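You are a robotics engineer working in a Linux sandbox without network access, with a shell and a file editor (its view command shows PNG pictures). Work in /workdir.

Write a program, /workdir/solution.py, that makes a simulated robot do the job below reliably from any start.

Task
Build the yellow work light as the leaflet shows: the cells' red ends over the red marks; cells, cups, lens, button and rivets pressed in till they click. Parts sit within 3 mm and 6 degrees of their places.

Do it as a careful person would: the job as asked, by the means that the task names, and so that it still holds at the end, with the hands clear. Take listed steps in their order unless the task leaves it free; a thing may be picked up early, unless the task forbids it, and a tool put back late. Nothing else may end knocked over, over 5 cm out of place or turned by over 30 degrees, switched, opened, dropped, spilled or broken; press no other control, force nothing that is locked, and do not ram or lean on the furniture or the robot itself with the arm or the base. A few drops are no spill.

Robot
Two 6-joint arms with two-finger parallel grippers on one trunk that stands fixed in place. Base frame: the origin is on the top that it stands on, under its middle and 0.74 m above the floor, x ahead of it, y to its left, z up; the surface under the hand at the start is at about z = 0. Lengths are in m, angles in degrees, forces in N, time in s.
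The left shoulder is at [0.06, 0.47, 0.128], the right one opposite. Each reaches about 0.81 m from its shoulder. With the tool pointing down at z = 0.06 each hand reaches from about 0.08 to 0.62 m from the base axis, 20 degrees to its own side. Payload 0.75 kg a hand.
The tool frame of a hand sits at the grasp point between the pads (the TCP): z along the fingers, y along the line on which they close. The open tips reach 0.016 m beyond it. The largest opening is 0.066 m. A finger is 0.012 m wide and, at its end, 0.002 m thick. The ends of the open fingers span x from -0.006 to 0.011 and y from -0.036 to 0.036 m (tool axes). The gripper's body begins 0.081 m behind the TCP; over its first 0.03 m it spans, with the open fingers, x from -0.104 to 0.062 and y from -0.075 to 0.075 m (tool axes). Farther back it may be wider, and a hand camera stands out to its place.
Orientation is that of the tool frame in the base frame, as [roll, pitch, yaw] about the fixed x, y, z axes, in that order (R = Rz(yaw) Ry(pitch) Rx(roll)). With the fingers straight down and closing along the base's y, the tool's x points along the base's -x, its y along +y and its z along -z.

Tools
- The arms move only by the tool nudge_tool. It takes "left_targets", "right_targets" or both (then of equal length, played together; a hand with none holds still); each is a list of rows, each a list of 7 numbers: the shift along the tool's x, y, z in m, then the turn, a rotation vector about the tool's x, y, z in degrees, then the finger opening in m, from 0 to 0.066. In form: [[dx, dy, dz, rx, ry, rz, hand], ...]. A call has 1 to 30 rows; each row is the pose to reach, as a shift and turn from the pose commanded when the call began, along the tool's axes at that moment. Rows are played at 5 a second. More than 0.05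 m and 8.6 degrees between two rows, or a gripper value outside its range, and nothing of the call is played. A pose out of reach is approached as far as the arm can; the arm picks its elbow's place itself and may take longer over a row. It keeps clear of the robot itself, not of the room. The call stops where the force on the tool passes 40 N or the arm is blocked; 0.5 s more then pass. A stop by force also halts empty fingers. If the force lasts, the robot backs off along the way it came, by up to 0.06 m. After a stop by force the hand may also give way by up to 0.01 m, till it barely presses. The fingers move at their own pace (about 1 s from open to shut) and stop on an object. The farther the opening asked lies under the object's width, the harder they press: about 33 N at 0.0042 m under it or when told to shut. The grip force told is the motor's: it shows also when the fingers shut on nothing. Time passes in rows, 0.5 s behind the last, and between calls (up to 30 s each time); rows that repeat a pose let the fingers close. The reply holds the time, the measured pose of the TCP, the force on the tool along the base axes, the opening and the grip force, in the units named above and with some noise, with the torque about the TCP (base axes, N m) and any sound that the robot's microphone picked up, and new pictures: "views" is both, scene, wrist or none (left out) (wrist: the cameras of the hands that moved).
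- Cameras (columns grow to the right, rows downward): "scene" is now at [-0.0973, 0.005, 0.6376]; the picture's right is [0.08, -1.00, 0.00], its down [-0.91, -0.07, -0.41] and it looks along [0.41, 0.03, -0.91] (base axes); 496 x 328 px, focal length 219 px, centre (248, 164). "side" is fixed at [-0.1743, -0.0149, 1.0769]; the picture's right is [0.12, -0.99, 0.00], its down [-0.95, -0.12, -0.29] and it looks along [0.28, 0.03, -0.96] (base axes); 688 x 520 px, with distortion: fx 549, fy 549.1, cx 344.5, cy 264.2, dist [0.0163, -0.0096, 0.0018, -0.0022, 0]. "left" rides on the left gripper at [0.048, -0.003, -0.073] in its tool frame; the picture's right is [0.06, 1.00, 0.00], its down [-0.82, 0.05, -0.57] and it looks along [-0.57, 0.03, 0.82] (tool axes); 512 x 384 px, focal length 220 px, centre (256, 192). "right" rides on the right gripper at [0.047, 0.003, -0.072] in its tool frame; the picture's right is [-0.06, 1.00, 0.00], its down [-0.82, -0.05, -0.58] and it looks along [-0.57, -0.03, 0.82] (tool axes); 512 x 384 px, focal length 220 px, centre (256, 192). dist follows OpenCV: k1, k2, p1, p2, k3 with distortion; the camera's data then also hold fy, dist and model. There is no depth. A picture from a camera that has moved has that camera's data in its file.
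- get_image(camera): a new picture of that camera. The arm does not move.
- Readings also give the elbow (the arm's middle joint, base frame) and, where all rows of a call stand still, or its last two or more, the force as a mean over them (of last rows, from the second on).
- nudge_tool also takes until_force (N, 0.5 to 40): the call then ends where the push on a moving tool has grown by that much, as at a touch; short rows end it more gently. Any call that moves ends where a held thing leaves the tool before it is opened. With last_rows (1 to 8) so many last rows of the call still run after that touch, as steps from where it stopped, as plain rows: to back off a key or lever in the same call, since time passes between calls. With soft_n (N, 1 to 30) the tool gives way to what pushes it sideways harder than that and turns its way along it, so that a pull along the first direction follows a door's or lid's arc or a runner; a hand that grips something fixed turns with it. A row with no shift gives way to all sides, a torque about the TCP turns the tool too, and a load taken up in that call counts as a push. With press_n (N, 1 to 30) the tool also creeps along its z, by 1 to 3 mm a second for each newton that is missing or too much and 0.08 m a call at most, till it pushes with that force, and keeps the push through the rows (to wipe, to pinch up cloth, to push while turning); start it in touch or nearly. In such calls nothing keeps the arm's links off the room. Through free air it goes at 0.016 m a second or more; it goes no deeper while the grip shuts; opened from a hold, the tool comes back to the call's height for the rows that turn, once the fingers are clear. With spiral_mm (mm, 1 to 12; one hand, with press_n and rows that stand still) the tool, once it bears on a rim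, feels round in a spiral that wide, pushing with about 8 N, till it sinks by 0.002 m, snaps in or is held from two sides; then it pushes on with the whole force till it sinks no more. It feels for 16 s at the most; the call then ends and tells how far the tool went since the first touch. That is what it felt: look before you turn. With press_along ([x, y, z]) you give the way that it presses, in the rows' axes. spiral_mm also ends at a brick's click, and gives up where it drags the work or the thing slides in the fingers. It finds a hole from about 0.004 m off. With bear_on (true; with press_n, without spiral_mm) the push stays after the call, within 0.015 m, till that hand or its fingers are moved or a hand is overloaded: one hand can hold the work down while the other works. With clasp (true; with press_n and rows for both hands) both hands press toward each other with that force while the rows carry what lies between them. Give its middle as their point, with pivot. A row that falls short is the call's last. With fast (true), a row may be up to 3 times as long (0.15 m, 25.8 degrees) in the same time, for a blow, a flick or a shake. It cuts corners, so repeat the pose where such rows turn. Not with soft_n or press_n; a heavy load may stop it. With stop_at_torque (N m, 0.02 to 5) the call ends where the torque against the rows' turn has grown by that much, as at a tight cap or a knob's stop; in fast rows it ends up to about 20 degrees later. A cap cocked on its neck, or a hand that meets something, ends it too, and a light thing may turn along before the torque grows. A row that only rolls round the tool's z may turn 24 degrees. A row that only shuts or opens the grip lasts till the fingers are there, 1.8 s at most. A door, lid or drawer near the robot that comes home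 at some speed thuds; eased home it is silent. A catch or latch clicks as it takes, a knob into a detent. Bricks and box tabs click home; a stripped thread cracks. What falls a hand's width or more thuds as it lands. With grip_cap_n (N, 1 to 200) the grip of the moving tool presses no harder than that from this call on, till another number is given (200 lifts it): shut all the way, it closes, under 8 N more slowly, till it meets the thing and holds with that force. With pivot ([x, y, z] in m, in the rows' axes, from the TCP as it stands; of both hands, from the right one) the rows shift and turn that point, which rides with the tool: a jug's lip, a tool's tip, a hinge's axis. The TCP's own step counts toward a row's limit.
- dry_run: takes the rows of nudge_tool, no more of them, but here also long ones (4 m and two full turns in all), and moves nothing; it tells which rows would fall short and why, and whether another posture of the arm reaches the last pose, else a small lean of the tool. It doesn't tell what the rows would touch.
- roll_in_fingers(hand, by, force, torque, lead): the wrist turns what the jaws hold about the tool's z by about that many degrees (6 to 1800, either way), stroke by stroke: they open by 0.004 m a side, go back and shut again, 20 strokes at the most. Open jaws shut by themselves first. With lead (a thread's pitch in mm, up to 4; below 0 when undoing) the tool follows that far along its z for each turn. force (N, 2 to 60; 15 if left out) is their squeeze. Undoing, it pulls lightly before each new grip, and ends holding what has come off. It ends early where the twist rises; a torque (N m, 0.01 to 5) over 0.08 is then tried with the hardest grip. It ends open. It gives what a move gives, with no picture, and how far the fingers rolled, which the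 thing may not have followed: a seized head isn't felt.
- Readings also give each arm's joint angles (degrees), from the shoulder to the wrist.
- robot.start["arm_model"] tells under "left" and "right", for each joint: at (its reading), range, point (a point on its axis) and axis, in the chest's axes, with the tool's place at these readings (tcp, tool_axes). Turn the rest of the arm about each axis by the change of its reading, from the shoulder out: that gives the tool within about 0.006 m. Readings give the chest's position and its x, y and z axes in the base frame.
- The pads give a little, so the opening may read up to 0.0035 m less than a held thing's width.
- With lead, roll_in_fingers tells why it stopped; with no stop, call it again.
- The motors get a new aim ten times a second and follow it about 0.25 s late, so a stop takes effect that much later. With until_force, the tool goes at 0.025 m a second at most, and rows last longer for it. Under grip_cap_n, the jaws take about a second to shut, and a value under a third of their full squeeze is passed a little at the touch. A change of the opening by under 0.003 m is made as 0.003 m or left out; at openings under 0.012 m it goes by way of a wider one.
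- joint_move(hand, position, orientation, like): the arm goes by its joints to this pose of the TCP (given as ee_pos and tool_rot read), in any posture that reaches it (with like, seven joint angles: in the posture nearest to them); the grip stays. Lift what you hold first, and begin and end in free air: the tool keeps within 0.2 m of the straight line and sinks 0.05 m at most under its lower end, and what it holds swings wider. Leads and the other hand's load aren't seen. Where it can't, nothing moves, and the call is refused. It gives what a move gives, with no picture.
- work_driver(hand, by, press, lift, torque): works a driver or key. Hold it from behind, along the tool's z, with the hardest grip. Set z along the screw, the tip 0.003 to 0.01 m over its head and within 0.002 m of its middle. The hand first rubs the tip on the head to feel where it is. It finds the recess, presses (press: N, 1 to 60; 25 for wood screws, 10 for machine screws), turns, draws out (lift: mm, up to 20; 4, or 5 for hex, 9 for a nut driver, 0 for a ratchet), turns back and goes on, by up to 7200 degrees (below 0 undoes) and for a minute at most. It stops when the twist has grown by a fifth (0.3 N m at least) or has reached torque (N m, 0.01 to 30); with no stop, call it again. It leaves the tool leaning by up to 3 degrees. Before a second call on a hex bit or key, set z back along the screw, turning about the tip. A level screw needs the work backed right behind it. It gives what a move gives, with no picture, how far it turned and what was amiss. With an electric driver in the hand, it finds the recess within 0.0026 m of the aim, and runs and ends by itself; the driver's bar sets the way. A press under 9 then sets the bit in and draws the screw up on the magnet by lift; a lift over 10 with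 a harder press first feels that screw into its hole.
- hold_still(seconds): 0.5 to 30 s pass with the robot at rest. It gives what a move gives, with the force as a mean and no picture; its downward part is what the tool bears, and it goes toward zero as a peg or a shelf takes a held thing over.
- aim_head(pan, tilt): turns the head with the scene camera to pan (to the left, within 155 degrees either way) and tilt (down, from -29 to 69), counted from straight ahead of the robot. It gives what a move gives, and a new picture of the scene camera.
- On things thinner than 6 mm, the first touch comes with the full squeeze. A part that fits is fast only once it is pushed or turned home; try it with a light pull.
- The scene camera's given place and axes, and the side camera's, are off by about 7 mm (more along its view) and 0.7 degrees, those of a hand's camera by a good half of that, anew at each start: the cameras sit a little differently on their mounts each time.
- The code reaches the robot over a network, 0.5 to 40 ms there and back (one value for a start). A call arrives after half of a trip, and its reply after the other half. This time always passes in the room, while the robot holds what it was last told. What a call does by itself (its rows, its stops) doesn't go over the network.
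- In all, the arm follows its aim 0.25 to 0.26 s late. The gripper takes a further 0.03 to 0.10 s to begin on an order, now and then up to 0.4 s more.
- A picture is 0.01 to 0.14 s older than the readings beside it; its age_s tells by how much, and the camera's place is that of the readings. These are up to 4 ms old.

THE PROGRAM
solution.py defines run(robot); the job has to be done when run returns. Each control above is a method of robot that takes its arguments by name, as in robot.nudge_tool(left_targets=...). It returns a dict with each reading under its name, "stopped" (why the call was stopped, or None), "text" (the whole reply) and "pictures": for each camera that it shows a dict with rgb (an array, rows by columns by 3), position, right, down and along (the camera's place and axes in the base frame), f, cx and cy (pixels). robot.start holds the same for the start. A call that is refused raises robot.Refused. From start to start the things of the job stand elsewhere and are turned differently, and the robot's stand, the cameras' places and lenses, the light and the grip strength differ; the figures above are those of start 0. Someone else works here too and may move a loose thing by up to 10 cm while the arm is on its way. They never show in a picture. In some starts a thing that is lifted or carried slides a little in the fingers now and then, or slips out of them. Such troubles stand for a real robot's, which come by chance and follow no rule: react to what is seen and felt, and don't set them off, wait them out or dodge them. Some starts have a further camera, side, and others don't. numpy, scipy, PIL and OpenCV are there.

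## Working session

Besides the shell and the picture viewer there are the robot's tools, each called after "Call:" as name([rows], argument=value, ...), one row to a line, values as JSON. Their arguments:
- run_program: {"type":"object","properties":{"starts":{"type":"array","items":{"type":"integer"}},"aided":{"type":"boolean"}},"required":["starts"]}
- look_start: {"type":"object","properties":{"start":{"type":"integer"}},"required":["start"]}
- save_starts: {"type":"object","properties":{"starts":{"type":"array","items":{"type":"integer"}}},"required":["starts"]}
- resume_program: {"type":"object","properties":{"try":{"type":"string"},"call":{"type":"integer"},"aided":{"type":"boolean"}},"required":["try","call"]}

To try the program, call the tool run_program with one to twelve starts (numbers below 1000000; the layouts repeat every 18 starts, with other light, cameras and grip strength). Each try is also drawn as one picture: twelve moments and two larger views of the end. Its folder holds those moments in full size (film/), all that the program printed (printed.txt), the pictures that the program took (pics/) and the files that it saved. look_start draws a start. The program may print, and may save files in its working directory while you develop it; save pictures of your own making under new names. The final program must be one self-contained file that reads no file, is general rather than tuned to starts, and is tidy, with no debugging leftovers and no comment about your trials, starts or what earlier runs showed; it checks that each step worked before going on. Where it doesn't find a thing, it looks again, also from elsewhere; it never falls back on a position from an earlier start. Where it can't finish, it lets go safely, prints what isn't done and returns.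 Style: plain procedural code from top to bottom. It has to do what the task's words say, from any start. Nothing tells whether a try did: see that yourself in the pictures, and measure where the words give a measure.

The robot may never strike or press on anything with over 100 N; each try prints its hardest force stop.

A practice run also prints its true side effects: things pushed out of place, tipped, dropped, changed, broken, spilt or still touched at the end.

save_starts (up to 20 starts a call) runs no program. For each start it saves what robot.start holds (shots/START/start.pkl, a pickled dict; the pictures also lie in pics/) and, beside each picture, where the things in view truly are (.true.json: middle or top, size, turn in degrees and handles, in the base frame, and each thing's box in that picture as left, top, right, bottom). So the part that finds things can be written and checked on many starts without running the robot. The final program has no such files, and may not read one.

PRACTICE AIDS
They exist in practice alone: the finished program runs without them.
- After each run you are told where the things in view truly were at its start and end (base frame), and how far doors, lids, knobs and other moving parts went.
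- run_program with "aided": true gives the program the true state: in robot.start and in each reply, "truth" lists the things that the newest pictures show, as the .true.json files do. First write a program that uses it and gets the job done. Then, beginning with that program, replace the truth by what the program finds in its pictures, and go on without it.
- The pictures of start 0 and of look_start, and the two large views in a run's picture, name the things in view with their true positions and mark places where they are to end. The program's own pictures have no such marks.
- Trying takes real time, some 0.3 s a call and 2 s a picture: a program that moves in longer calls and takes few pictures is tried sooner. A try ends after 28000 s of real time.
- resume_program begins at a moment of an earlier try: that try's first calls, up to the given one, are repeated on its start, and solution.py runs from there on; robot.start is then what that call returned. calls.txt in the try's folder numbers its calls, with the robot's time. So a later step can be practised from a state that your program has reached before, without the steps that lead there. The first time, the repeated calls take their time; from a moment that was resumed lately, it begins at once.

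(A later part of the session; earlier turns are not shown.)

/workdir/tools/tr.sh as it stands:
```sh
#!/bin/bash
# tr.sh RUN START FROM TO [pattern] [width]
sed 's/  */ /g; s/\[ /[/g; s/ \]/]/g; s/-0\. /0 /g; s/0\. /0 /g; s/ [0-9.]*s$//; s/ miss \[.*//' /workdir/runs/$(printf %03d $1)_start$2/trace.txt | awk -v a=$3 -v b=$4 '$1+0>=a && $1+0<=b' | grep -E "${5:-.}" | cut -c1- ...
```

Call:
run_program(starts=[73,85,86,88,91,92,93,94,95,96,97,98], aided=true)

```text
start 73: the program ran to its end; ended at 1119 s after 727 calls; force stops 0; side effects: none; picture: runs/023_start73/film.png
truly, at the start (base frame, m): work light back middle [0.362, -0.215, 0.022], turned -103.0 degrees; switch board middle [0.493, -0.003, 0.012], turned -18.0 degrees; lamp strip middle [0.363, -0.432, 0.006], turned 1.0 degrees; work light front middle [0.48, -0.214, 0.017], turned -91.0 degrees; lithium cell middle [0.312, 0.254, 0.009], turned 157.0 degrees; lithium cell middle [0.551, 0.255, 0.009], turned 30.0 degrees; beam cup middle [0.187, -0.103, 0.008], turned -22.0 degrees; beam cup middle [0.384, -0.052, 0.008], turned -5.0 degrees; beam cup middle [0.22, -0.388, 0.008], turned 120.0 degrees; beam cup middle [0.118, -0.204, 0.008], turned -44.0 degrees; bar lens middle [0.493, 0.144, 0.006], turned -94.0 degrees; rubber button middle [0.468, -0.062, 0.009], turned 13.0 degrees; push rivet middle [0.246, 0.22, 0.006], turned -169.0 degrees; push rivet middle [0.257, 0.149, 0.012], turned 16.0 degrees; push rivet middle [0.368, 0.059, 0.006], turned -150.0 degrees; push rivet middle [0.423, 0.247, 0.006], turned -113.0 degrees
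truly, at the end (base frame, m): work light back middle [0.194, 0.067, 0.022], turned -92.0 degrees; switch board middle [0.192, -0.007, 0.034], turned -93.0 degrees; lamp strip middle [0.195, 0.083, 0.025], turned -92.0 degrees; work light front middle [0.194, 0.067, 0.031], turned -92.0 degrees; lithium cell middle [0.197, 0.126, 0.013], turned -92.0 degrees; lithium cell middle [0.194, 0.053, 0.013], turned -92.0 degrees; beam cup middle [0.194, 0.066, 0.036], turned -24.0 degrees; beam cup middle [0.193, 0.032, 0.036], turned -128.0 degrees; beam cup middle [0.197, 0.134, 0.036], turned -91.0 degrees; beam cup middle [0.196, 0.1, 0.036], turned -46.0 degrees; bar lens middle [0.195, 0.084, 0.051], turned -92.0 degrees; rubber button middle [0.192, -0.007, 0.049], turned 26.0 degrees; push rivet middle [0.179, 0.163, 0.046], turned 133.0 degrees; push rivet middle [0.217, 0.162, 0.046], turned 112.0 degrees; push rivet middle [0.21, -0.03, 0.046], turned 11.0 degrees; push rivet middle [0.172, -0.029, 0.046], turned 49.0 degrees
The work light is built.
635  1119 END cpu 54

start 85: the program ran to its end; ended at 1229 s after 829 calls; force stops 0; side effects: none; picture: runs/023_start85/film.png
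truly, at the start (base frame, m): work light back middle [0.142, 0.129, 0.022], turned -106.0 degrees; switch board middle [-0.018, 0.191, 0.012], turned 32.0 degrees; lamp strip middle [0.186, -0.163, 0.006], turned -61.0 degrees; work light front middle [0.391, -0.254, 0.017], turned 40.0 degrees; lithium cell middle [0.36, 0.271, 0.009], turned 28.0 degrees; lithium cell middle [0.242, 0.332, 0.014], turned 149.0 degrees; beam cup middle [0.209, -0.393, 0.008], turned 160.0 degrees; beam cup middle [0.252, 0.166, 0.008], turned -151.0 degrees; beam cup middle [0.356, -0.072, 0.008], turned -80.0 degrees; beam cup middle [0.014, -0.088, 0.008], turned 72.0 degrees; bar lens middle [0.335, 0.037, 0.006], turned -155.0 degrees; rubber button middle [-0.018, 0.282, 0.009], turned 97.0 degrees; push rivet middle [0.47, 0.395, 0.006], turned -113.0 degrees; push rivet middle [0.422, 0.229, 0.006], turned 23.0 degrees; push rivet middle [0.345, 0.113, 0.006], turned -61.0 degrees; push rivet middle [0.33, 0.201, 0.006], turned 93.0 degrees
truly, at the end (base frame, m): work light back middle [0.242, 0.035, 0.022], turned -13.0 degrees; switch board middle [0.314, 0.018, 0.034], turned 167.0 degrees; lamp strip middle [0.225, 0.039, 0.025], turned -13.0 degrees; work light front middle [0.243, 0.035, 0.031], turned -13.0 degrees; lithium cell middle [0.256, 0.032, 0.013], turned -13.0 degrees; lithium cell middle [0.185, 0.048, 0.013], turned -13.0 degrees; beam cup middle [0.176, 0.051, 0.036], turned -64.0 degrees; beam cup middle [0.209, 0.043, 0.036], turned 90.0 degrees; beam cup middle [0.275, 0.027, 0.036], turned -140.0 degrees; beam cup middle [0.242, 0.035, 0.036], turned -76.0 degrees; bar lens middle [0.226, 0.039, 0.051], turned -13.0 degrees; rubber button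 middle [0.314, 0.018, 0.049], turned -173.0 degrees; push rivet middle [0.331, -0.005, 0.046], turned -130.0 degrees; push rivet middle [0.153, 0.075, 0.046], turned 135.0 degrees; push rivet middle [0.34, 0.032, 0.046], turned 143.0 degrees; push rivet middle [0.144, 0.038, 0.046], turned 151.0 degrees
The work light is built.
691  1229 END cpu 60

start 86: the program ran to its end; ended at 1171 s after 673 calls; force stops 0; side effects: none; picture: runs/023_start86/film.png
truly, at the start (base frame, m): work light back middle [0.18, 0.036, 0.022], turned 156.0 degrees; switch board middle [0.434, -0.072, 0.012], turned -84.0 degrees; lamp strip middle [0.067, -0.089, 0.006], turned -175.0 degrees; work light front middle [0.434, -0.365, 0.017], turned -1.0 degrees; lithium cell middle [0.218, 0.43, 0.009], turned -155.0 degrees; lithium cell middle [0.059, 0.191, 0.009], turned -63.0 degrees; beam cup middle [0.268, -0.31, 0.008], turned 106.0 degrees; beam cup middle [0.188, -0.111, 0.008], turned -28.0 degrees; beam cup middle [0.267, -0.228, 0.008], turned 152.0 degrees; beam cup middle [0.213, -0.351, 0.008], turned 17.0 degrees; bar lens middle [0.329, -0.146, 0.006], turned 179.0 degrees; rubber button middle [0.276, 0.157, 0.009], turned -123.0 degrees; push rivet middle [0.323, 0.136, 0.006], turned 13.0 degrees; push rivet middle [0.191, 0.224, 0.012], turned -94.0 degrees; push rivet middle [0.417, 0.05, 0.006], turned 28.0 degrees; push rivet middle [0.396, 0.265, 0.006], turned 124.0 degrees
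truly, at the end (base frame, m): work light back middle [0.238, 0.032, 0.022], turned 166.0 degrees; switch board middle [0.166, 0.05, 0.034], turned -14.0 degrees; lamp strip middle [0.254, 0.028, 0.025], turned 166.0 degrees; work light front middle [0.238, 0.032, 0.031], turned 166.0 degrees; lithium cell middle [0.224, 0.035, 0.013], turned 166.0 degrees; beam cup middle [0.271, 0.024, 0.036], turned 61.0 degrees; beam cup middle [0.205, 0.041, 0.036], turned 61.0 degrees; beam cup middle [0.238, 0.032, 0.036], turned -133.0 degrees; beam cup middle [0.304, 0.016, 0.036], turned -44.0 degrees; bar lens middle [0.255, 0.028, 0.051], turned 166.0 degrees; rubber button middle [0.166, 0.05, 0.049], turned 103.0 degrees; push rivet middle [0.149, 0.074, 0.046], turned 135.0 degrees; push rivet middle [0.335, 0.027, 0.046], turned 66.0 degrees; push rivet middle [0.14, 0.037, 0.046], turned 147.0 degrees; push rivet middle [0.326, -0.01, 0.046], turned -57.0 degrees; parts stand middle [0.23, 0.283, 0.011], turned -96.0 degrees
The work light is built.
648  1171 END cpu 88

start 88: the program ran to its end; ended at 1219 s after 691 calls; force stops 0; side effects: none; picture: runs/023_start88/film.png
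truly, at the start (base frame, m): work light back middle [0.286, 0.068, 0.022], turned 158.0 degrees; switch board middle [0.407, 0.203, 0.012], turned 20.0 degrees; lamp strip middle [0.132, -0.101, 0.006], turned 92.0 degrees; work light front middle [0.404, -0.327, 0.017], turned 76.0 degrees; lithium cell middle [0.228, 0.215, 0.015], turned 78.0 degrees; lithium cell middle [0.36, 0.424, 0.009], turned 177.0 degrees; beam cup middle [0.212, -0.035, 0.008], turned 56.0 degrees; beam cup middle [0.354, -0.478, 0.008], turned -22.0 degrees; beam cup middle [0.311, -0.119, 0.008], turned -45.0 degrees; beam cup middle [0.228, -0.249, 0.008], turned -176.0 degrees; bar lens middle [0.447, 0.001, 0.006], turned 78.0 degrees; rubber button middle [0.088, 0.235, 0.009], turned 151.0 degrees; push rivet middle [0.318, 0.258, 0.006], turned 37.0 degrees; push rivet middle [0.396, 0.316, 0.006], turned -19.0 degrees; push rivet middle [0.311, -0.037, 0.006], turned -123.0 degrees; push rivet middle [0.283, 0.375, 0.006], turned 71.0 degrees
truly, at the end (base frame, m): work light back middle [0.238, 0.03, 0.022], turned -15.0 degrees; switch board middle [0.31, 0.011, 0.034], turned -15.0 degrees; lamp strip middle [0.222, 0.034, 0.025], turned -15.0 degrees; work light front middle [0.239, 0.03, 0.031], turned -15.0 degrees; lithium cell middle [0.252, 0.027, 0.014], turned -15.0 degrees; lithium cell middle [0.181, 0.046, 0.013], turned -15.0 degrees; beam cup middle [0.238, 0.03, 0.036], turned 87.0 degrees; beam cup middle [0.206, 0.039, 0.036], turned 82.0 degrees; beam cup middle [0.271, 0.021, 0.036], turned -107.0 degrees; beam cup middle [0.173, 0.048, 0.036], turned -72.0 degrees; bar lens middle [0.222, 0.034, 0.051], turned 165.0 degrees; rubber button middle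 [0.31, 0.011, 0.049], turned -117.0 degrees; push rivet middle [0.326, -0.013, 0.046], turned 29.0 degrees; push rivet middle [0.336, 0.024, 0.046], turned 78.0 degrees; push rivet middle [0.141, 0.037, 0.046], turned -168.0 degrees; push rivet middle [0.151, 0.074, 0.046], turned 21.0 degrees
Trying again: stopped in row 8 (left hand): the held thing left the tool; the commanded pose is now the measured one
Trying again: the rivet has moved
The work light is built.
691  1219 END cpu 54

start 91: the program ran to its end; ended at 273 s after 111 calls; force stops 0; side effects: none; picture: runs/023_start91/film.png
truly, at the start (base frame, m): work light back middle [0.362, -0.215, 0.022], turned -103.0 degrees; switch board middle [0.493, -0.003, 0.012], turned -18.0 degrees; lamp strip middle [0.363, -0.432, 0.006], turned 1.0 degrees; work light front middle [0.48, -0.214, 0.017], turned -91.0 degrees; lithium cell middle [0.312, 0.254, 0.009], turned 157.0 degrees; lithium cell middle [0.552, 0.255, 0.009], turned 30.0 degrees; beam cup middle [0.187, -0.103, 0.008], turned -22.0 degrees; beam cup middle [0.384, -0.052, 0.008], turned -5.0 degrees; beam cup middle [0.219, -0.388, 0.008], turned 120.0 degrees; beam cup middle [0.118, -0.204, 0.008], turned -44.0 degrees; bar lens middle [0.493, 0.143, 0.006], turned -94.0 degrees; rubber button middle [0.468, -0.062, 0.009], turned 13.0 degrees; push rivet middle [0.246, 0.22, 0.006], turned -169.0 degrees; push rivet middle [0.257, 0.148, 0.012], turned 16.0 degrees; push rivet middle [0.368, 0.059, 0.006], turned -150.0 degrees; push rivet middle [0.423, 0.247, 0.006], turned -113.0 degrees
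truly, at the end (base frame, m): work light back middle [0.169, 0.059, 0.022], turned -90.0 degrees; switch board middle [0.493, -0.003, 0.012], turned -18.0 degrees; lamp strip middle [0.363, -0.432, 0.006], turned 1.0 degrees; work light front middle [0.48, -0.214, 0.017], turned -91.0 degrees; lithium cell middle [0.312, 0.254, 0.009], turned 157.0 degrees; lithium cell middle [0.552, 0.255, 0.009], turned 30.0 degrees; beam cup middle [0.187, -0.103, 0.008], turned -22.0 degrees; beam cup middle [0.384, -0.052, 0.008], turned -5.0 degrees; beam cup middle [0.219, -0.388, 0.008], turned 120.0 degrees; beam cup middle [0.118, -0.204, 0.008], turned -44.0 degrees; bar lens middle [0.493, 0.143, 0.006], turned -94.0 degrees; rubber button middle [0.468, -0.062, 0.009], turned 13.0 degrees; push rivet middle [0.246, 0.22, 0.006], turned -169.0 degrees; push rivet middle [0.257, 0.148, 0.012], turned 16.0 degrees; push rivet middle [0.368, 0.059, 0.006], turned -150.0 degrees; key torch middle [0.284, -0.79, 0.011], turned 71.0 degrees
Not done: cell, cell, switch, strip, cup, cup, cup, cup, front, lens, button, rivet, rivet, rivet, rivet
111   273 END cpu 28

start 92: the program ran to its end; ended at 1101 s after 648 calls; force stops 0; side effects: none; picture: runs/023_start92/film.png
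truly, at the start (base frame, m): work light back middle [0.316, 0.074, 0.022], turned 87.0 degrees; switch board middle [0.395, 0.318, 0.012], turned -108.0 degrees; lamp strip middle [0.189, -0.087, 0.006], turned -92.0 degrees; work light front middle [0.507, -0.199, 0.017], turned 32.0 degrees; lithium cell middle [0.176, 0.31, 0.009], turned -67.0 degrees; lithium cell middle [0.327, 0.242, 0.009], turned -50.0 degrees; beam cup middle [0.166, 0.043, 0.008], turned -5.0 degrees; beam cup middle [0.243, 0.16, 0.008], turned 149.0 degrees; beam cup middle [0.409, -0.005, 0.008], turned 141.0 degrees; beam cup middle [0.304, -0.132, 0.008], turned 138.0 degrees; bar lens middle [0.472, 0.166, 0.006], turned -82.0 degrees; rubber button middle [0.383, 0.15, 0.009], turned 132.0 degrees; push rivet middle [0.482, 0.426, 0.006], turned 137.0 degrees; push rivet middle [0.456, 0.31, 0.006], turned 67.0 degrees; push rivet middle [0.387, 0.429, 0.006], turned 43.0 degrees; push rivet middle [0.398, 0.372, 0.006], turned 24.0 degrees
truly, at the end (base frame, m): work light back middle [0.245, 0.036, 0.022], turned -14.0 degrees; switch board middle [0.318, 0.018, 0.034], turned -14.0 degrees; lamp strip middle [0.229, 0.04, 0.025], turned -14.0 degrees; work light front middle [0.245, 0.036, 0.031], turned -14.0 degrees; lithium cell middle [0.188, 0.05, 0.013], turned -14.0 degrees; lithium cell middle [0.259, 0.033, 0.013], turned -14.0 degrees; beam cup middle [0.18, 0.052, 0.036], turned -124.0 degrees; beam cup middle [0.213, 0.044, 0.036], turned 29.0 degrees; beam cup middle [0.279, 0.027, 0.036], turned -173.0 degrees; beam cup middle [0.246, 0.035, 0.036], turned 94.0 degrees; bar lens middle [0.229, 0.04, 0.051], turned 166.0 degrees; rubber button middle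 [0.318, 0.018, 0.049], turned 162.0 degrees; push rivet middle [0.334, -0.006, 0.046], turned 31.0 degrees; push rivet middle [0.343, 0.031, 0.046], turned 37.0 degrees; push rivet middle [0.148, 0.04, 0.046], turned 138.0 degrees; push rivet middle [0.157, 0.077, 0.046], turned 83.0 degrees
The work light is built.
617  1101 END cpu 57

start 93: the program ran to its end; ended at 1227 s after 674 calls; force stops 0; side effects: none; picture: runs/023_start93/film.png
truly, at the start (base frame, m): work light back middle [0.244, 0.138, 0.022], turned 4.0 degrees; switch board middle [0.471, 0.184, 0.012], turned 139.0 degrees; lamp strip middle [0.132, -0.164, 0.006], turned 141.0 degrees; work light front middle [0.372, -0.311, 0.017], turned -95.0 degrees; lithium cell middle [0.36, 0.509, 0.009], turned 9.0 degrees; lithium cell middle [0.292, 0.389, 0.012], turned 163.0 degrees; beam cup middle [0.394, 0.007, 0.008], turned 61.0 degrees; beam cup middle [0.398, 0.099, 0.008], turned 42.0 degrees; beam cup middle [0.282, -0.092, 0.008], turned -140.0 degrees; beam cup middle [0.317, -0.018, 0.008], turned -71.0 degrees; bar lens middle [0.472, -0.084, 0.006], turned -104.0 degrees; rubber button middle [0.255, 0.023, 0.009], turned 75.0 degrees; push rivet middle [0.295, 0.046, 0.006], turned -160.0 degrees; push rivet middle [0.476, 0.233, 0.006], turned 58.0 degrees; push rivet middle [0.486, 0.092, 0.006], turned -10.0 degrees; push rivet middle [0.336, 0.231, 0.006], turned 41.0 degrees
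truly, at the end (base frame, m): work light back middle [0.246, 0.137, 0.022], turned 5.0 degrees; switch board middle [0.321, 0.143, 0.034], turned -175.0 degrees; lamp strip middle [0.229, 0.135, 0.025], turned 5.0 degrees; work light front middle [0.246, 0.137, 0.031], turned 5.0 degrees; lithium cell middle [0.188, 0.131, 0.013], turned 5.0 degrees; beam cup middle [0.28, 0.139, 0.036], turned 153.0 degrees; beam cup middle [0.213, 0.133, 0.036], turned -73.0 degrees; beam cup middle [0.179, 0.13, 0.036], turned 119.0 degrees; beam cup middle [0.246, 0.136, 0.036], turned -36.0 degrees; bar lens middle [0.23, 0.135, 0.051], turned 5.0 degrees; rubber button middle [0.321, 0.143, 0.049], turned 140.0 degrees; push rivet middle [0.344, 0.126, 0.046], turned -124.0 degrees; push rivet middle [0.34, 0.164, 0.046], turned -79.0 degrees; push rivet middle [0.153, 0.109, 0.046], turned 141.0 degrees; parts stand middle [0.362, 0.367, 0.011], turned -86.0 degrees; key torch middle [0.285, -0.69, 0.011], turned 71.0 degrees
Trying again: the cup has moved
The work light is built.
674  1227 END cpu 57

start 94: the program ran to its end; ended at 1206 s after 770 calls; force stops 0; side effects: none; picture: runs/023_start94/film.png
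truly, at the start (base frame, m): work light back middle [0.272, 0.086, 0.022], turned -89.0 degrees; switch board middle [0.201, 0.191, 0.012], turned 70.0 degrees; lamp strip middle [0.154, -0.246, 0.006], turned -163.0 degrees; work light front middle [0.39, -0.155, 0.017], turned 104.0 degrees; lithium cell middle [0.403, 0.228, 0.009], turned -175.0 degrees; lithium cell middle [0.396, 0.48, 0.009], turned -28.0 degrees; beam cup middle [0.355, 0.146, 0.008], turned -16.0 degrees; beam cup middle [0.301, -0.098, 0.008], turned -68.0 degrees; beam cup middle [0.116, 0.076, 0.008], turned 122.0 degrees; beam cup middle [0.305, -0.348, 0.008], turned -168.0 degrees; bar lens middle [0.409, 0.075, 0.006], turned -89.0 degrees; rubber button middle [0.217, 0.434, 0.009], turned -98.0 degrees; push rivet middle [0.198, 0.237, 0.006], turned 60.0 degrees; push rivet middle [0.428, 0.429, 0.006], turned -29.0 degrees; push rivet middle [0.2, 0.077, 0.006], turned -121.0 degrees; push rivet middle [0.102, 0.274, 0.006], turned -154.0 degrees
truly, at the end (base frame, m): work light back middle [0.251, -0.028, 0.022], turned 14.0 degrees; switch board middle [0.323, -0.009, 0.034], turned -165.0 degrees; lamp strip middle [0.234, -0.032, 0.025], turned 14.0 degrees; work light front middle [0.252, -0.028, 0.031], turned 14.0 degrees; lithium cell middle [0.265, -0.024, 0.013], turned 14.0 degrees; lithium cell middle [0.194, -0.042, 0.013], turned 14.0 degrees; beam cup middle [0.251, -0.027, 0.036], turned 15.0 degrees; beam cup middle [0.284, -0.019, 0.036], turned -99.0 degrees; beam cup middle [0.218, -0.036, 0.036], turned 48.0 degrees; beam cup middle [0.185, -0.044, 0.036], turned 15.0 degrees; bar lens middle [0.235, -0.032, 0.051], turned -166.0 degrees; rubber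 button middle [0.323, -0.009, 0.049], turned -66.0 degrees; push rivet middle [0.153, -0.033, 0.046], turned 176.0 degrees; push rivet middle [0.349, -0.023, 0.046], turned 110.0 degrees; push rivet middle [0.339, 0.014, 0.046], turned 81.0 degrees; push rivet middle [0.163, -0.07, 0.046], turned -134.0 degrees
The work light is built.
645  1206 END cpu 51

start 95: the program ran to its end; ended at 1068 s after 647 calls; force stops 0; side effects: none; picture: runs/023_start95/film.png
truly, at the start (base frame, m): work light back middle [0.293, 0.061, 0.022], turned -94.0 degrees; switch board middle [0.197, 0.463, 0.012], turned -99.0 degrees; lamp strip middle [0.147, 0.064, 0.006], turned -96.0 degrees; work light front middle [0.389, -0.186, 0.017], turned -103.0 degrees; lithium cell middle [0.208, 0.153, 0.009], turned -89.0 degrees; lithium cell middle [0.377, 0.212, 0.009], turned -35.0 degrees; beam cup middle [0.182, -0.161, 0.008], turned -24.0 degrees; beam cup middle [0.518, -0.264, 0.008], turned -129.0 degrees; beam cup middle [0.208, -0.295, 0.008], turned 109.0 degrees; beam cup middle [0.283, -0.097, 0.008], turned -121.0 degrees; bar lens middle [0.4, 0.021, 0.006], turned 54.0 degrees; rubber button middle [0.474, 0.35, 0.009], turned 174.0 degrees; push rivet middle [0.085, 0.093, 0.006], turned 127.0 degrees; push rivet middle [0.423, 0.142, 0.006], turned -15.0 degrees; push rivet middle [0.441, 0.21, 0.006], turned -60.0 degrees; push rivet middle [0.121, 0.277, 0.006], turned -104.0 degrees
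truly, at the end (base frame, m): work light back middle [0.227, -0.026, 0.022], turned -150.0 degrees; switch board middle [0.162, -0.063, 0.034], turned 30.0 degrees; lamp strip middle [0.241, -0.018, 0.025], turned -150.0 degrees; work light front middle [0.227, -0.026, 0.031], turned -151.0 degrees; lithium cell middle [0.278, 0.003, 0.014], turned -150.0 degrees; lithium cell middle [0.214, -0.033, 0.014], turned -151.0 degrees; beam cup middle [0.256, -0.009, 0.036], turned -54.0 degrees; beam cup middle [0.197, -0.043, 0.036], turned -174.0 degrees; beam cup middle [0.285, 0.007, 0.036], turned 78.0 degrees; beam cup middle [0.226, -0.026, 0.036], turned -135.0 degrees; bar lens middle [0.242, -0.018, 0.051], turned -151.0 degrees; push rivet middle [0.319, 0.004, 0.046], turned -52.0 degrees; push rivet middle [0.152, -0.09, 0.046], turned 98.0 degrees; push rivet middle [0.134, -0.057, 0.046], turned 57.0 degrees; push rivet middle [0.301, 0.037, 0.046], turned 60.0 degrees; key torch middle [0.335, -0.69, 0.011], turned 71.0 degrees
Trying again: the cell has moved
The work light is built.
600  1068 END cpu 54

start 96: the program ran to its end; ended at 1129 s after 641 calls; force stops 0; side effects: none; picture: runs/023_start96/film.png
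truly, at the start (base frame, m): work light back middle [0.309, 0.009, 0.022], turned -50.0 degrees; switch board middle [0.474, 0.373, 0.012], turned 173.0 degrees; lamp strip middle [0.289, -0.254, 0.006], turned 149.0 degrees; work light front middle [0.485, -0.17, 0.017], turned 94.0 degrees; lithium cell middle [0.248, 0.436, 0.009], turned 168.0 degrees; lithium cell middle [0.136, 0.139, 0.009], turned 26.0 degrees; beam cup middle [0.392, -0.162, 0.008], turned -89.0 degrees; beam cup middle [0.134, -0.027, 0.008], turned 122.0 degrees; beam cup middle [0.401, -0.242, 0.008], turned -171.0 degrees; beam cup middle [0.449, -0.348, 0.008], turned 142.0 degrees; bar lens middle [0.473, 0.037, 0.006], turned 69.0 degrees; rubber button middle [0.289, 0.516, 0.009], turned 12.0 degrees; push rivet middle [0.448, 0.261, 0.006], turned 45.0 degrees; push rivet middle [0.49, 0.26, 0.006], turned 21.0 degrees; push rivet middle [0.459, 0.188, 0.006], turned 98.0 degrees; push rivet middle [0.328, 0.32, 0.012], turned 121.0 degrees
truly, at the end (base frame, m): work light back middle [0.237, 0.033, 0.022], turned 169.0 degrees; switch board middle [0.164, 0.047, 0.034], turned -11.0 degrees; lamp strip middle [0.253, 0.029, 0.025], turned 169.0 degrees; work light front middle [0.237, 0.033, 0.031], turned 169.0 degrees; lithium cell middle [0.295, 0.021, 0.013], turned 169.0 degrees; lithium cell middle [0.223, 0.035, 0.013], turned 169.0 degrees; beam cup middle [0.203, 0.039, 0.036], turned 33.0 degrees; beam cup middle [0.237, 0.032, 0.036], turned 170.0 degrees; beam cup middle [0.27, 0.026, 0.036], turned 143.0 degrees; beam cup middle [0.303, 0.019, 0.036], turned 116.0 degrees; bar lens middle [0.253, 0.029, 0.051], turned -11.0 degrees; rubber button middle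 [0.164, 0.047, 0.049], turned 164.0 degrees; push rivet middle [0.327, -0.005, 0.046], turned 34.0 degrees; push rivet middle [0.146, 0.07, 0.046], turned 109.0 degrees; push rivet middle [0.139, 0.033, 0.046], turned 139.0 degrees; push rivet middle [0.335, 0.032, 0.046], turned 21.0 degrees
The work light is built.
625  1129 END cpu 51

start 97: the program ran to its end; ended at 1123 s after 776 calls; force stops 0; side effects: none; picture: runs/023_start97/film.png
truly, at the start (base frame, m): work light back middle [0.271, 0.1, 0.022], turned -79.0 degrees; switch board middle [0.214, 0.513, 0.012], turned -101.0 degrees; lamp strip middle [0.193, -0.239, 0.006], turned 79.0 degrees; work light front middle [0.337, -0.293, 0.017], turned -95.0 degrees; lithium cell middle [0.363, 0.368, 0.009], turned -86.0 degrees; lithium cell middle [0.123, 0.083, 0.009], turned 56.0 degrees; beam cup middle [0.143, -0.076, 0.008], turned 143.0 degrees; beam cup middle [0.18, 0.048, 0.008], turned 86.0 degrees; beam cup middle [0.193, 0.098, 0.008], turned 91.0 degrees; beam cup middle [0.241, -0.046, 0.008], turned -95.0 degrees; bar lens middle [0.434, 0.161, 0.006], turned 76.0 degrees; rubber button middle [0.052, 0.285, 0.009], turned -69.0 degrees; push rivet middle [0.317, 0.242, 0.006], turned 23.0 degrees; push rivet middle [0.218, 0.397, 0.012], turned -3.0 degrees; push rivet middle [0.123, 0.023, 0.006], turned 157.0 degrees; push rivet middle [0.413, 0.265, 0.006], turned 64.0 degrees
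truly, at the end (base frame, m): work light back middle [0.274, 0.097, 0.022], turned -79.0 degrees; switch board middle [0.289, 0.024, 0.034], turned -79.0 degrees; lamp strip middle [0.271, 0.114, 0.025], turned -79.0 degrees; work light front middle [0.274, 0.097, 0.031], turned -78.0 degrees; lithium cell middle [0.262, 0.155, 0.013], turned -78.0 degrees; lithium cell middle [0.277, 0.083, 0.014], turned -78.0 degrees; beam cup middle [0.267, 0.131, 0.036], turned -56.0 degrees; beam cup middle [0.274, 0.097, 0.036], turned 112.0 degrees; beam cup middle [0.26, 0.164, 0.036], turned -108.0 degrees; beam cup middle [0.281, 0.064, 0.036], turned -99.0 degrees; bar lens middle [0.27, 0.114, 0.051], turned -79.0 degrees; rubber button middle [0.289, 0.024, 0.049], turned -60.0 degrees; push rivet middle [0.273, 0.195, 0.046], turned 101.0 degrees; push rivet middle [0.236, 0.187, 0.046], turned 126.0 degrees; push rivet middle [0.311, 0.007, 0.046], turned 55.0 degrees; push rivet middle [0.274, -0.001, 0.046], turned -170.0 degrees
Trying again: the strip has moved
The work light is built.
624  1123 END cpu 57

start 98: the program ran to its end; ended at 3305 s after 1552 calls; force stops 0; side effects: none; picture: runs/023_start98/film.png
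truly, at the start (base frame, m): work light back middle [0.336, -0.081, 0.022], turned -104.0 degrees; switch board middle [0.436, -0.148, 0.012], turned -9.0 degrees; lamp strip middle [0.318, -0.482, 0.006], turned -7.0 degrees; work light front middle [0.494, -0.32, 0.017], turned -85.0 degrees; lithium cell middle [0.425, 0.046, 0.009], turned 74.0 degrees; lithium cell middle [0.41, 0.189, 0.009], turned -106.0 degrees; beam cup middle [0.485, 0.003, 0.008], turned -22.0 degrees; beam cup middle [0.119, -0.19, 0.008], turned -67.0 degrees; beam cup middle [0.291, -0.312, 0.008], turned 47.0 degrees; beam cup middle [0.215, -0.204, 0.008], turned -113.0 degrees; bar lens middle [0.506, -0.123, 0.006], turned 95.0 degrees; rubber button middle [0.221, 0.365, 0.009], turned 136.0 degrees; push rivet middle [0.178, 0.252, 0.006], turned 168.0 degrees; push rivet middle [0.246, -0.123, 0.006], turned 135.0 degrees; push rivet middle [0.212, -0.011, 0.006], turned 151.0 degrees; push rivet middle [0.136, 0.229, 0.006], turned 52.0 degrees
truly, at the end (base frame, m): work light back middle [0.254, -0.032, 0.022], turned 17.0 degrees; switch board middle [0.303, -0.013, 0.027], turned 17.0 degrees; lamp strip middle [0.266, -0.064, 0.02], turned -11.0 degrees; work light front middle [0.494, -0.32, 0.017], turned -85.0 degrees; lithium cell middle [0.267, -0.028, 0.013], turned 17.0 degrees; lithium cell middle [0.197, -0.049, 0.013], turned 16.0 degrees; beam cup middle [0.485, 0.003, 0.008], turned -22.0 degrees; beam cup middle [0.119, -0.19, 0.008], turned -67.0 degrees; beam cup middle [0.291, -0.312, 0.008], turned 47.0 degrees; beam cup middle [0.215, -0.204, 0.008], turned -113.0 degrees; bar lens middle [0.506, -0.123, 0.006], turned 95.0 degrees; rubber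 button middle [0.221, 0.365, 0.009], turned 136.0 degrees; push rivet middle [0.178, 0.252, 0.006], turned 168.0 degrees; push rivet middle [0.246, -0.123, 0.006], turned 135.0 degrees; push rivet middle [0.158, 0.03, 0.006], turned 149.0 degrees; push rivet middle [0.136, 0.229, 0.006], turned 52.0 degrees
Trying again: the strip does not go in
Trying again: the strip does not go in
Trying again: stopped in row 4 (right hand): the held thing left the tool; the commanded pose is now the measured one
Trying again: the strip's seat is not in sight
Trying again: the strip does not go in
Trying again: the strip does not go in
Trying again: the strip does not go in
Trying again: the strip does not go in
Trying again: the strip does not go in
Trying again: the strip does not go in
Trying again: the strip does not go in
Trying again: the strip does not go in
Trying again: stopped in row 9 (right hand): the held thing left the tool; the commanded pose is now the measured one
Not done: strip, cup, cup, cup, cup, front, lens, button, rivet, rivet, rivet, rivet
1552  3305 END cpu 97
```

```bash
cd /workdir; ls; wc -l src/*; tools/tr.sh 23 91 0 120 | tail -130
```

```text
exp
pics
runs
shots
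solution.py
src
src_018
src_019
src_021
src_023
start0
tools
v
   66 src/10_geom.py
   75 src/20_shapes.py
   64 src/25_parts.py
   49 src/27_job.py
  228 src/30_vision.py
   45 src/35_fingers.py
  137 src/40_arms.py
   97 src/45_room.py
  171 src/47_moves.py
  195 src/50_survey.py
  285 src/60_look.py
  146 src/70_plan.py
  384 src/80_work.py
   16 src/90_run.py
 1958 total
 2 2 reset left [-6 -28 -25 7 11 -4]
 5 7 reset right [2 -11 -8 4 5 2]
 7 11 stock leaf [546.1 -58.7 0.] back(363,-205) front(476,-207) stand(273,100) strip(364,-426) lens(498,158) cell(557,270) cell(321,270) button(471,-50) switch(492,8) cu
 10 22 solve right 1 misfit 0.03 off [0 0.1 0.1 0 0.3 0.] mount [0 0 0 0 0 -0.] back [361.1 -214.3 -99.7]
 13 33 solve right 2 misfit 0.25 off [0 -0.3 0.5 0.3 0.2 2.6] mount [0.3 -0.4 0 -0.2 -0.2 -0.1] back [358.6 -213.6 -102.4]
 15 37 solve right 3 misfit 0.37 off [0 -0.3 0.5 0.2 0.3 3.1] mount [0.1 -0.4 0.1 -0.2 -0.1 -0.] back [358.6 -214.5 -102.8]
 17 42 solve right 4 misfit 1.90 off [0 -0.1 0.3 0.2 0.4 2.9] mount [0.2 -0.1 0 -0.1 -0.1 -0.] back [359.2 -214.1 -102.6]
 19 47 solve right 5 misfit 1.82 off [0 -0.1 0.3 0.2 0.3 3.] mount [0.1 0 -0.1 -0.1 -0.1 -0.] back [359.3 -214. -102.8]
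 21 52 solve right 6 misfit 1.78 off [0 -0.2 0.4 0.1 0.3 3.1] mount [0 -0.1 -0.1 -0.1 -0.1 -0.] back [359.1 -214.4 -102.8]
 23 57 solve right 7 misfit 1.72 off [0 -0.3 0.5 0.1 0.2 3.1] mount [-0.1 -0.1 0 -0.1 -0.1 0.] back [359.1 -214.5 -102.9]
 25 64 site [166. 60 90.] [(34, 'cup', False), (34, 'stand', False)]
 27 70 fit cup r28 s0.91 n49 step [-3.3 -1.8 -0.4 0 0 0.] at [183.9 -102.6 -0.4 -0.]
 27 70 fit stand r28 s0.68 n104 step [-2.7 0 -1.8 -0.4 0 -177.6] at [269.8 88.5 -1.8 -87.6]
 27 70 inspect cup True
 27 70 site [166. 60 90.] [(31, 'stand', True), (35, 'cup', True)]
 27 70 plan back cost 2.3 right open 66 tool [359.9 -211.1 20 -180 0 -102.9] -> [166. 63.5 20 180 0 -90.]
 30 77 fit back r9 s0.92 n265 step [0.2 0.2 0.2 0 -0.1 -0.] at [359.3 -214.8 0.2 -102.9]
 30 77 align 0 from [-0.8 -0.6 -1.8 -0.2 0.2 -0.2] to [-0.8 -0.6 -1.8 -0.2 0.2 -0.2] trim [-2 -16 -1 8 -13 -20]
 39 89 sink 0.2,0.8,43.1/5 0.3,0.6,37.8/5 0.6,0.8,32.2/6 0.4,0.5,26.3/4 0.3,0.7,21.9/6 0.7,0.8,16.7/5 0.1,0.5,11.1/5 0.6,0.7,5.8/5 -0.1,0.3,0.2/4
 40 90 grip 55.4 33.3
 42 92 hold True step [-0.2 -0.2 0.4 -0.2 -0.1 0.2] open 55.4
 44 98 hold True step [0 0 0 0 0 -0.] open 55.4
 46 102 sink -0.2,-0.4,0.6/2
 51 107 fit back r12 s0.93 n259 step [0.1 -0.1 -1.1 0.1 -0.2 0.] at [165.8 59.4 -1.1 -89.9]
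 55 118 solve left 1 misfit 0.47 off [-0.1 -1.1 1.7 -3.2 -2.5 0.9] mount [0.6 0 0 0 -0.3 -0.2] back [165.9 59.3 -89.9]
 57 125 solve left 2 misfit 0.64 off [-0.2 -0.9 1.4 -3.1 -2.3 0.8] mount [0.7 0.2 0 0.1 -0.3 -0.2] back [166. 59. -90.]
 59 129 solve left 3 misfit 1.57 off [-0.2 -0.2 0.4 -3.2 -2.1 1.2] mount [0.6 0 0.3 0.1 -0.3 -0.2] back [166.6 54.7 -90.3]
 62 136 solve left 4 misfit 1.45 off [-0.1 -0.3 0.6 -3.2 -2.2 1.2] mount [0.6 0 0.2 0.1 -0.2 -0.2] back [166.6 54.9 -90.3]
 64 140 solve left 5 misfit 3.45 off [-0.1 -0.4 0.7 -3.3 -2.4 1.5] mount [0.4 -0.1 -0.1 0 -0.1 -0.1] back [166.7 54.4 -90.4]
 66 145 solve left 6 misfit 3.94 off [-0.1 -0.2 0.5 -3.2 -2.3 1.7] mount [0.8 0.5 -0.3 0.2 -0.2 -0.2] back [166.8 53.9 -90.7]
 68 150 solve left 7 misfit 4.07 off [-0.2 -0.3 0.7 -3.1 -2.4 1.5] mount [0.7 0.7 -0.2 0.3 -0.2 -0.2] back [166.8 54.3 -90.6]
 72 165 fit back r28 s0.91 n405 step [0.2 -0.2 -0.3 0 0.1 0.] at [165.7 59.2 -1.4 -89.9]
 76 176 solve left 1 misfit 0.46 off [0 -1. 1.7 -3.3 -2.5 0.9] mount [0.6 0 0 0 -0.3 -0.2] back [165.7 59.1 -89.9]
 78 182 solve left 2 misfit 0.66 off [-0.1 -0.9 1.4 -3.3 -2.3 1.] mount [0.7 0 -0.1 0 -0.3 -0.2] back [165.8 58.8 -90.]
 80 187 solve left 3 misfit 1.47 off [-0.1 -0.2 0.5 -3.4 -2. 1.2] mount [0.7 -0.2 0.3 -0.1 -0.3 -0.2] back [166.4 54.9 -90.2]
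 82 193 solve left 4 misfit 1.41 off [-0.2 -0.3 0.6 -3.2 -2.1 1.2] mount [0.7 0.1 0.3 0.1 -0.3 -0.2] back [166.5 55. -90.4]
 84 197 solve left 5 misfit 3.48 off [-0.1 -0.3 0.6 -3.3 -2.3 1.5] mount [0.5 0.1 0.1 0 -0.2 -0.1] back [166.6 54.5 -90.5]
 86 202 solve left 6 misfit 3.91 off [-0.2 -0.2 0.5 -3.2 -2.3 1.7] mount [0.8 0.6 -0.2 0.2 -0.2 -0.2] back [166.6 54. -90.8]
 88 207 solve left 7 misfit 4.06 off [-0.2 -0.3 0.7 -3.1 -2.4 1.5] mount [0.8 0.8 -0.1 0.3 -0.2 -0.2] back [166.6 54.5 -90.6]
 92 221 fit back r28 s0.92 n412 step [0.1 -0.1 -0.2 0 -0.1 -0.1] at [165.6 59. -1.6 -90.]
 96 232 solve left 1 misfit 0.45 off [0 -1. 1.6 -3.3 -2.4 1.] mount [0.6 0 0 0 -0.3 -0.2] back [165.6 59. -90.]
 98 239 solve left 2 misfit 0.51 off [-0.1 -0.9 1.4 -3.3 -2.3 1.] mount [0.6 0 0 0 -0.2 -0.2] back [165.7 58.8 -90.]
100 243 solve left 3 misfit 1.51 off [-0.1 -0.2 0.5 -3.4 -2.1 1.1] mount [0.7 -0.1 0.3 0 -0.3 -0.2] back [166.2 54.6 -90.2]
103 250 solve left 4 misfit 1.48 off [-0.2 -0.3 0.5 -3.2 -2.1 1.1] mount [0.6 0.3 0.2 0.1 -0.3 -0.2] back [166.3 54.6 -90.3]
105 254 solve left 5 misfit 3.62 off [-0.1 -0.3 0.6 -3.3 -2.4 1.4] mount [0.3 0.2 0 0 -0.1 -0.1] back [166.4 54. -90.5]
107 259 solve left 6 misfit 4.09 off [-0.2 -0.1 0.4 -3.2 -2.3 1.7] mount [0.8 0.8 -0.5 0.2 -0.2 -0.2] back [166.5 53.5 -90.8]
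109 264 solve left 7 misfit 4.21 off [-0.2 -0.3 0.7 -3.1 -2.5 1.5] mount [0.8 1.1 -0.4 0.4 -0.2 -0.2] back [166.5 54.1 -90.6]
111 273 RESULT Not done: cell, cell, switch, strip, cup, cup, cup, cup, front, lens, button, rivet, rivet, rivet, rivet
111 273 END cpu 28
```

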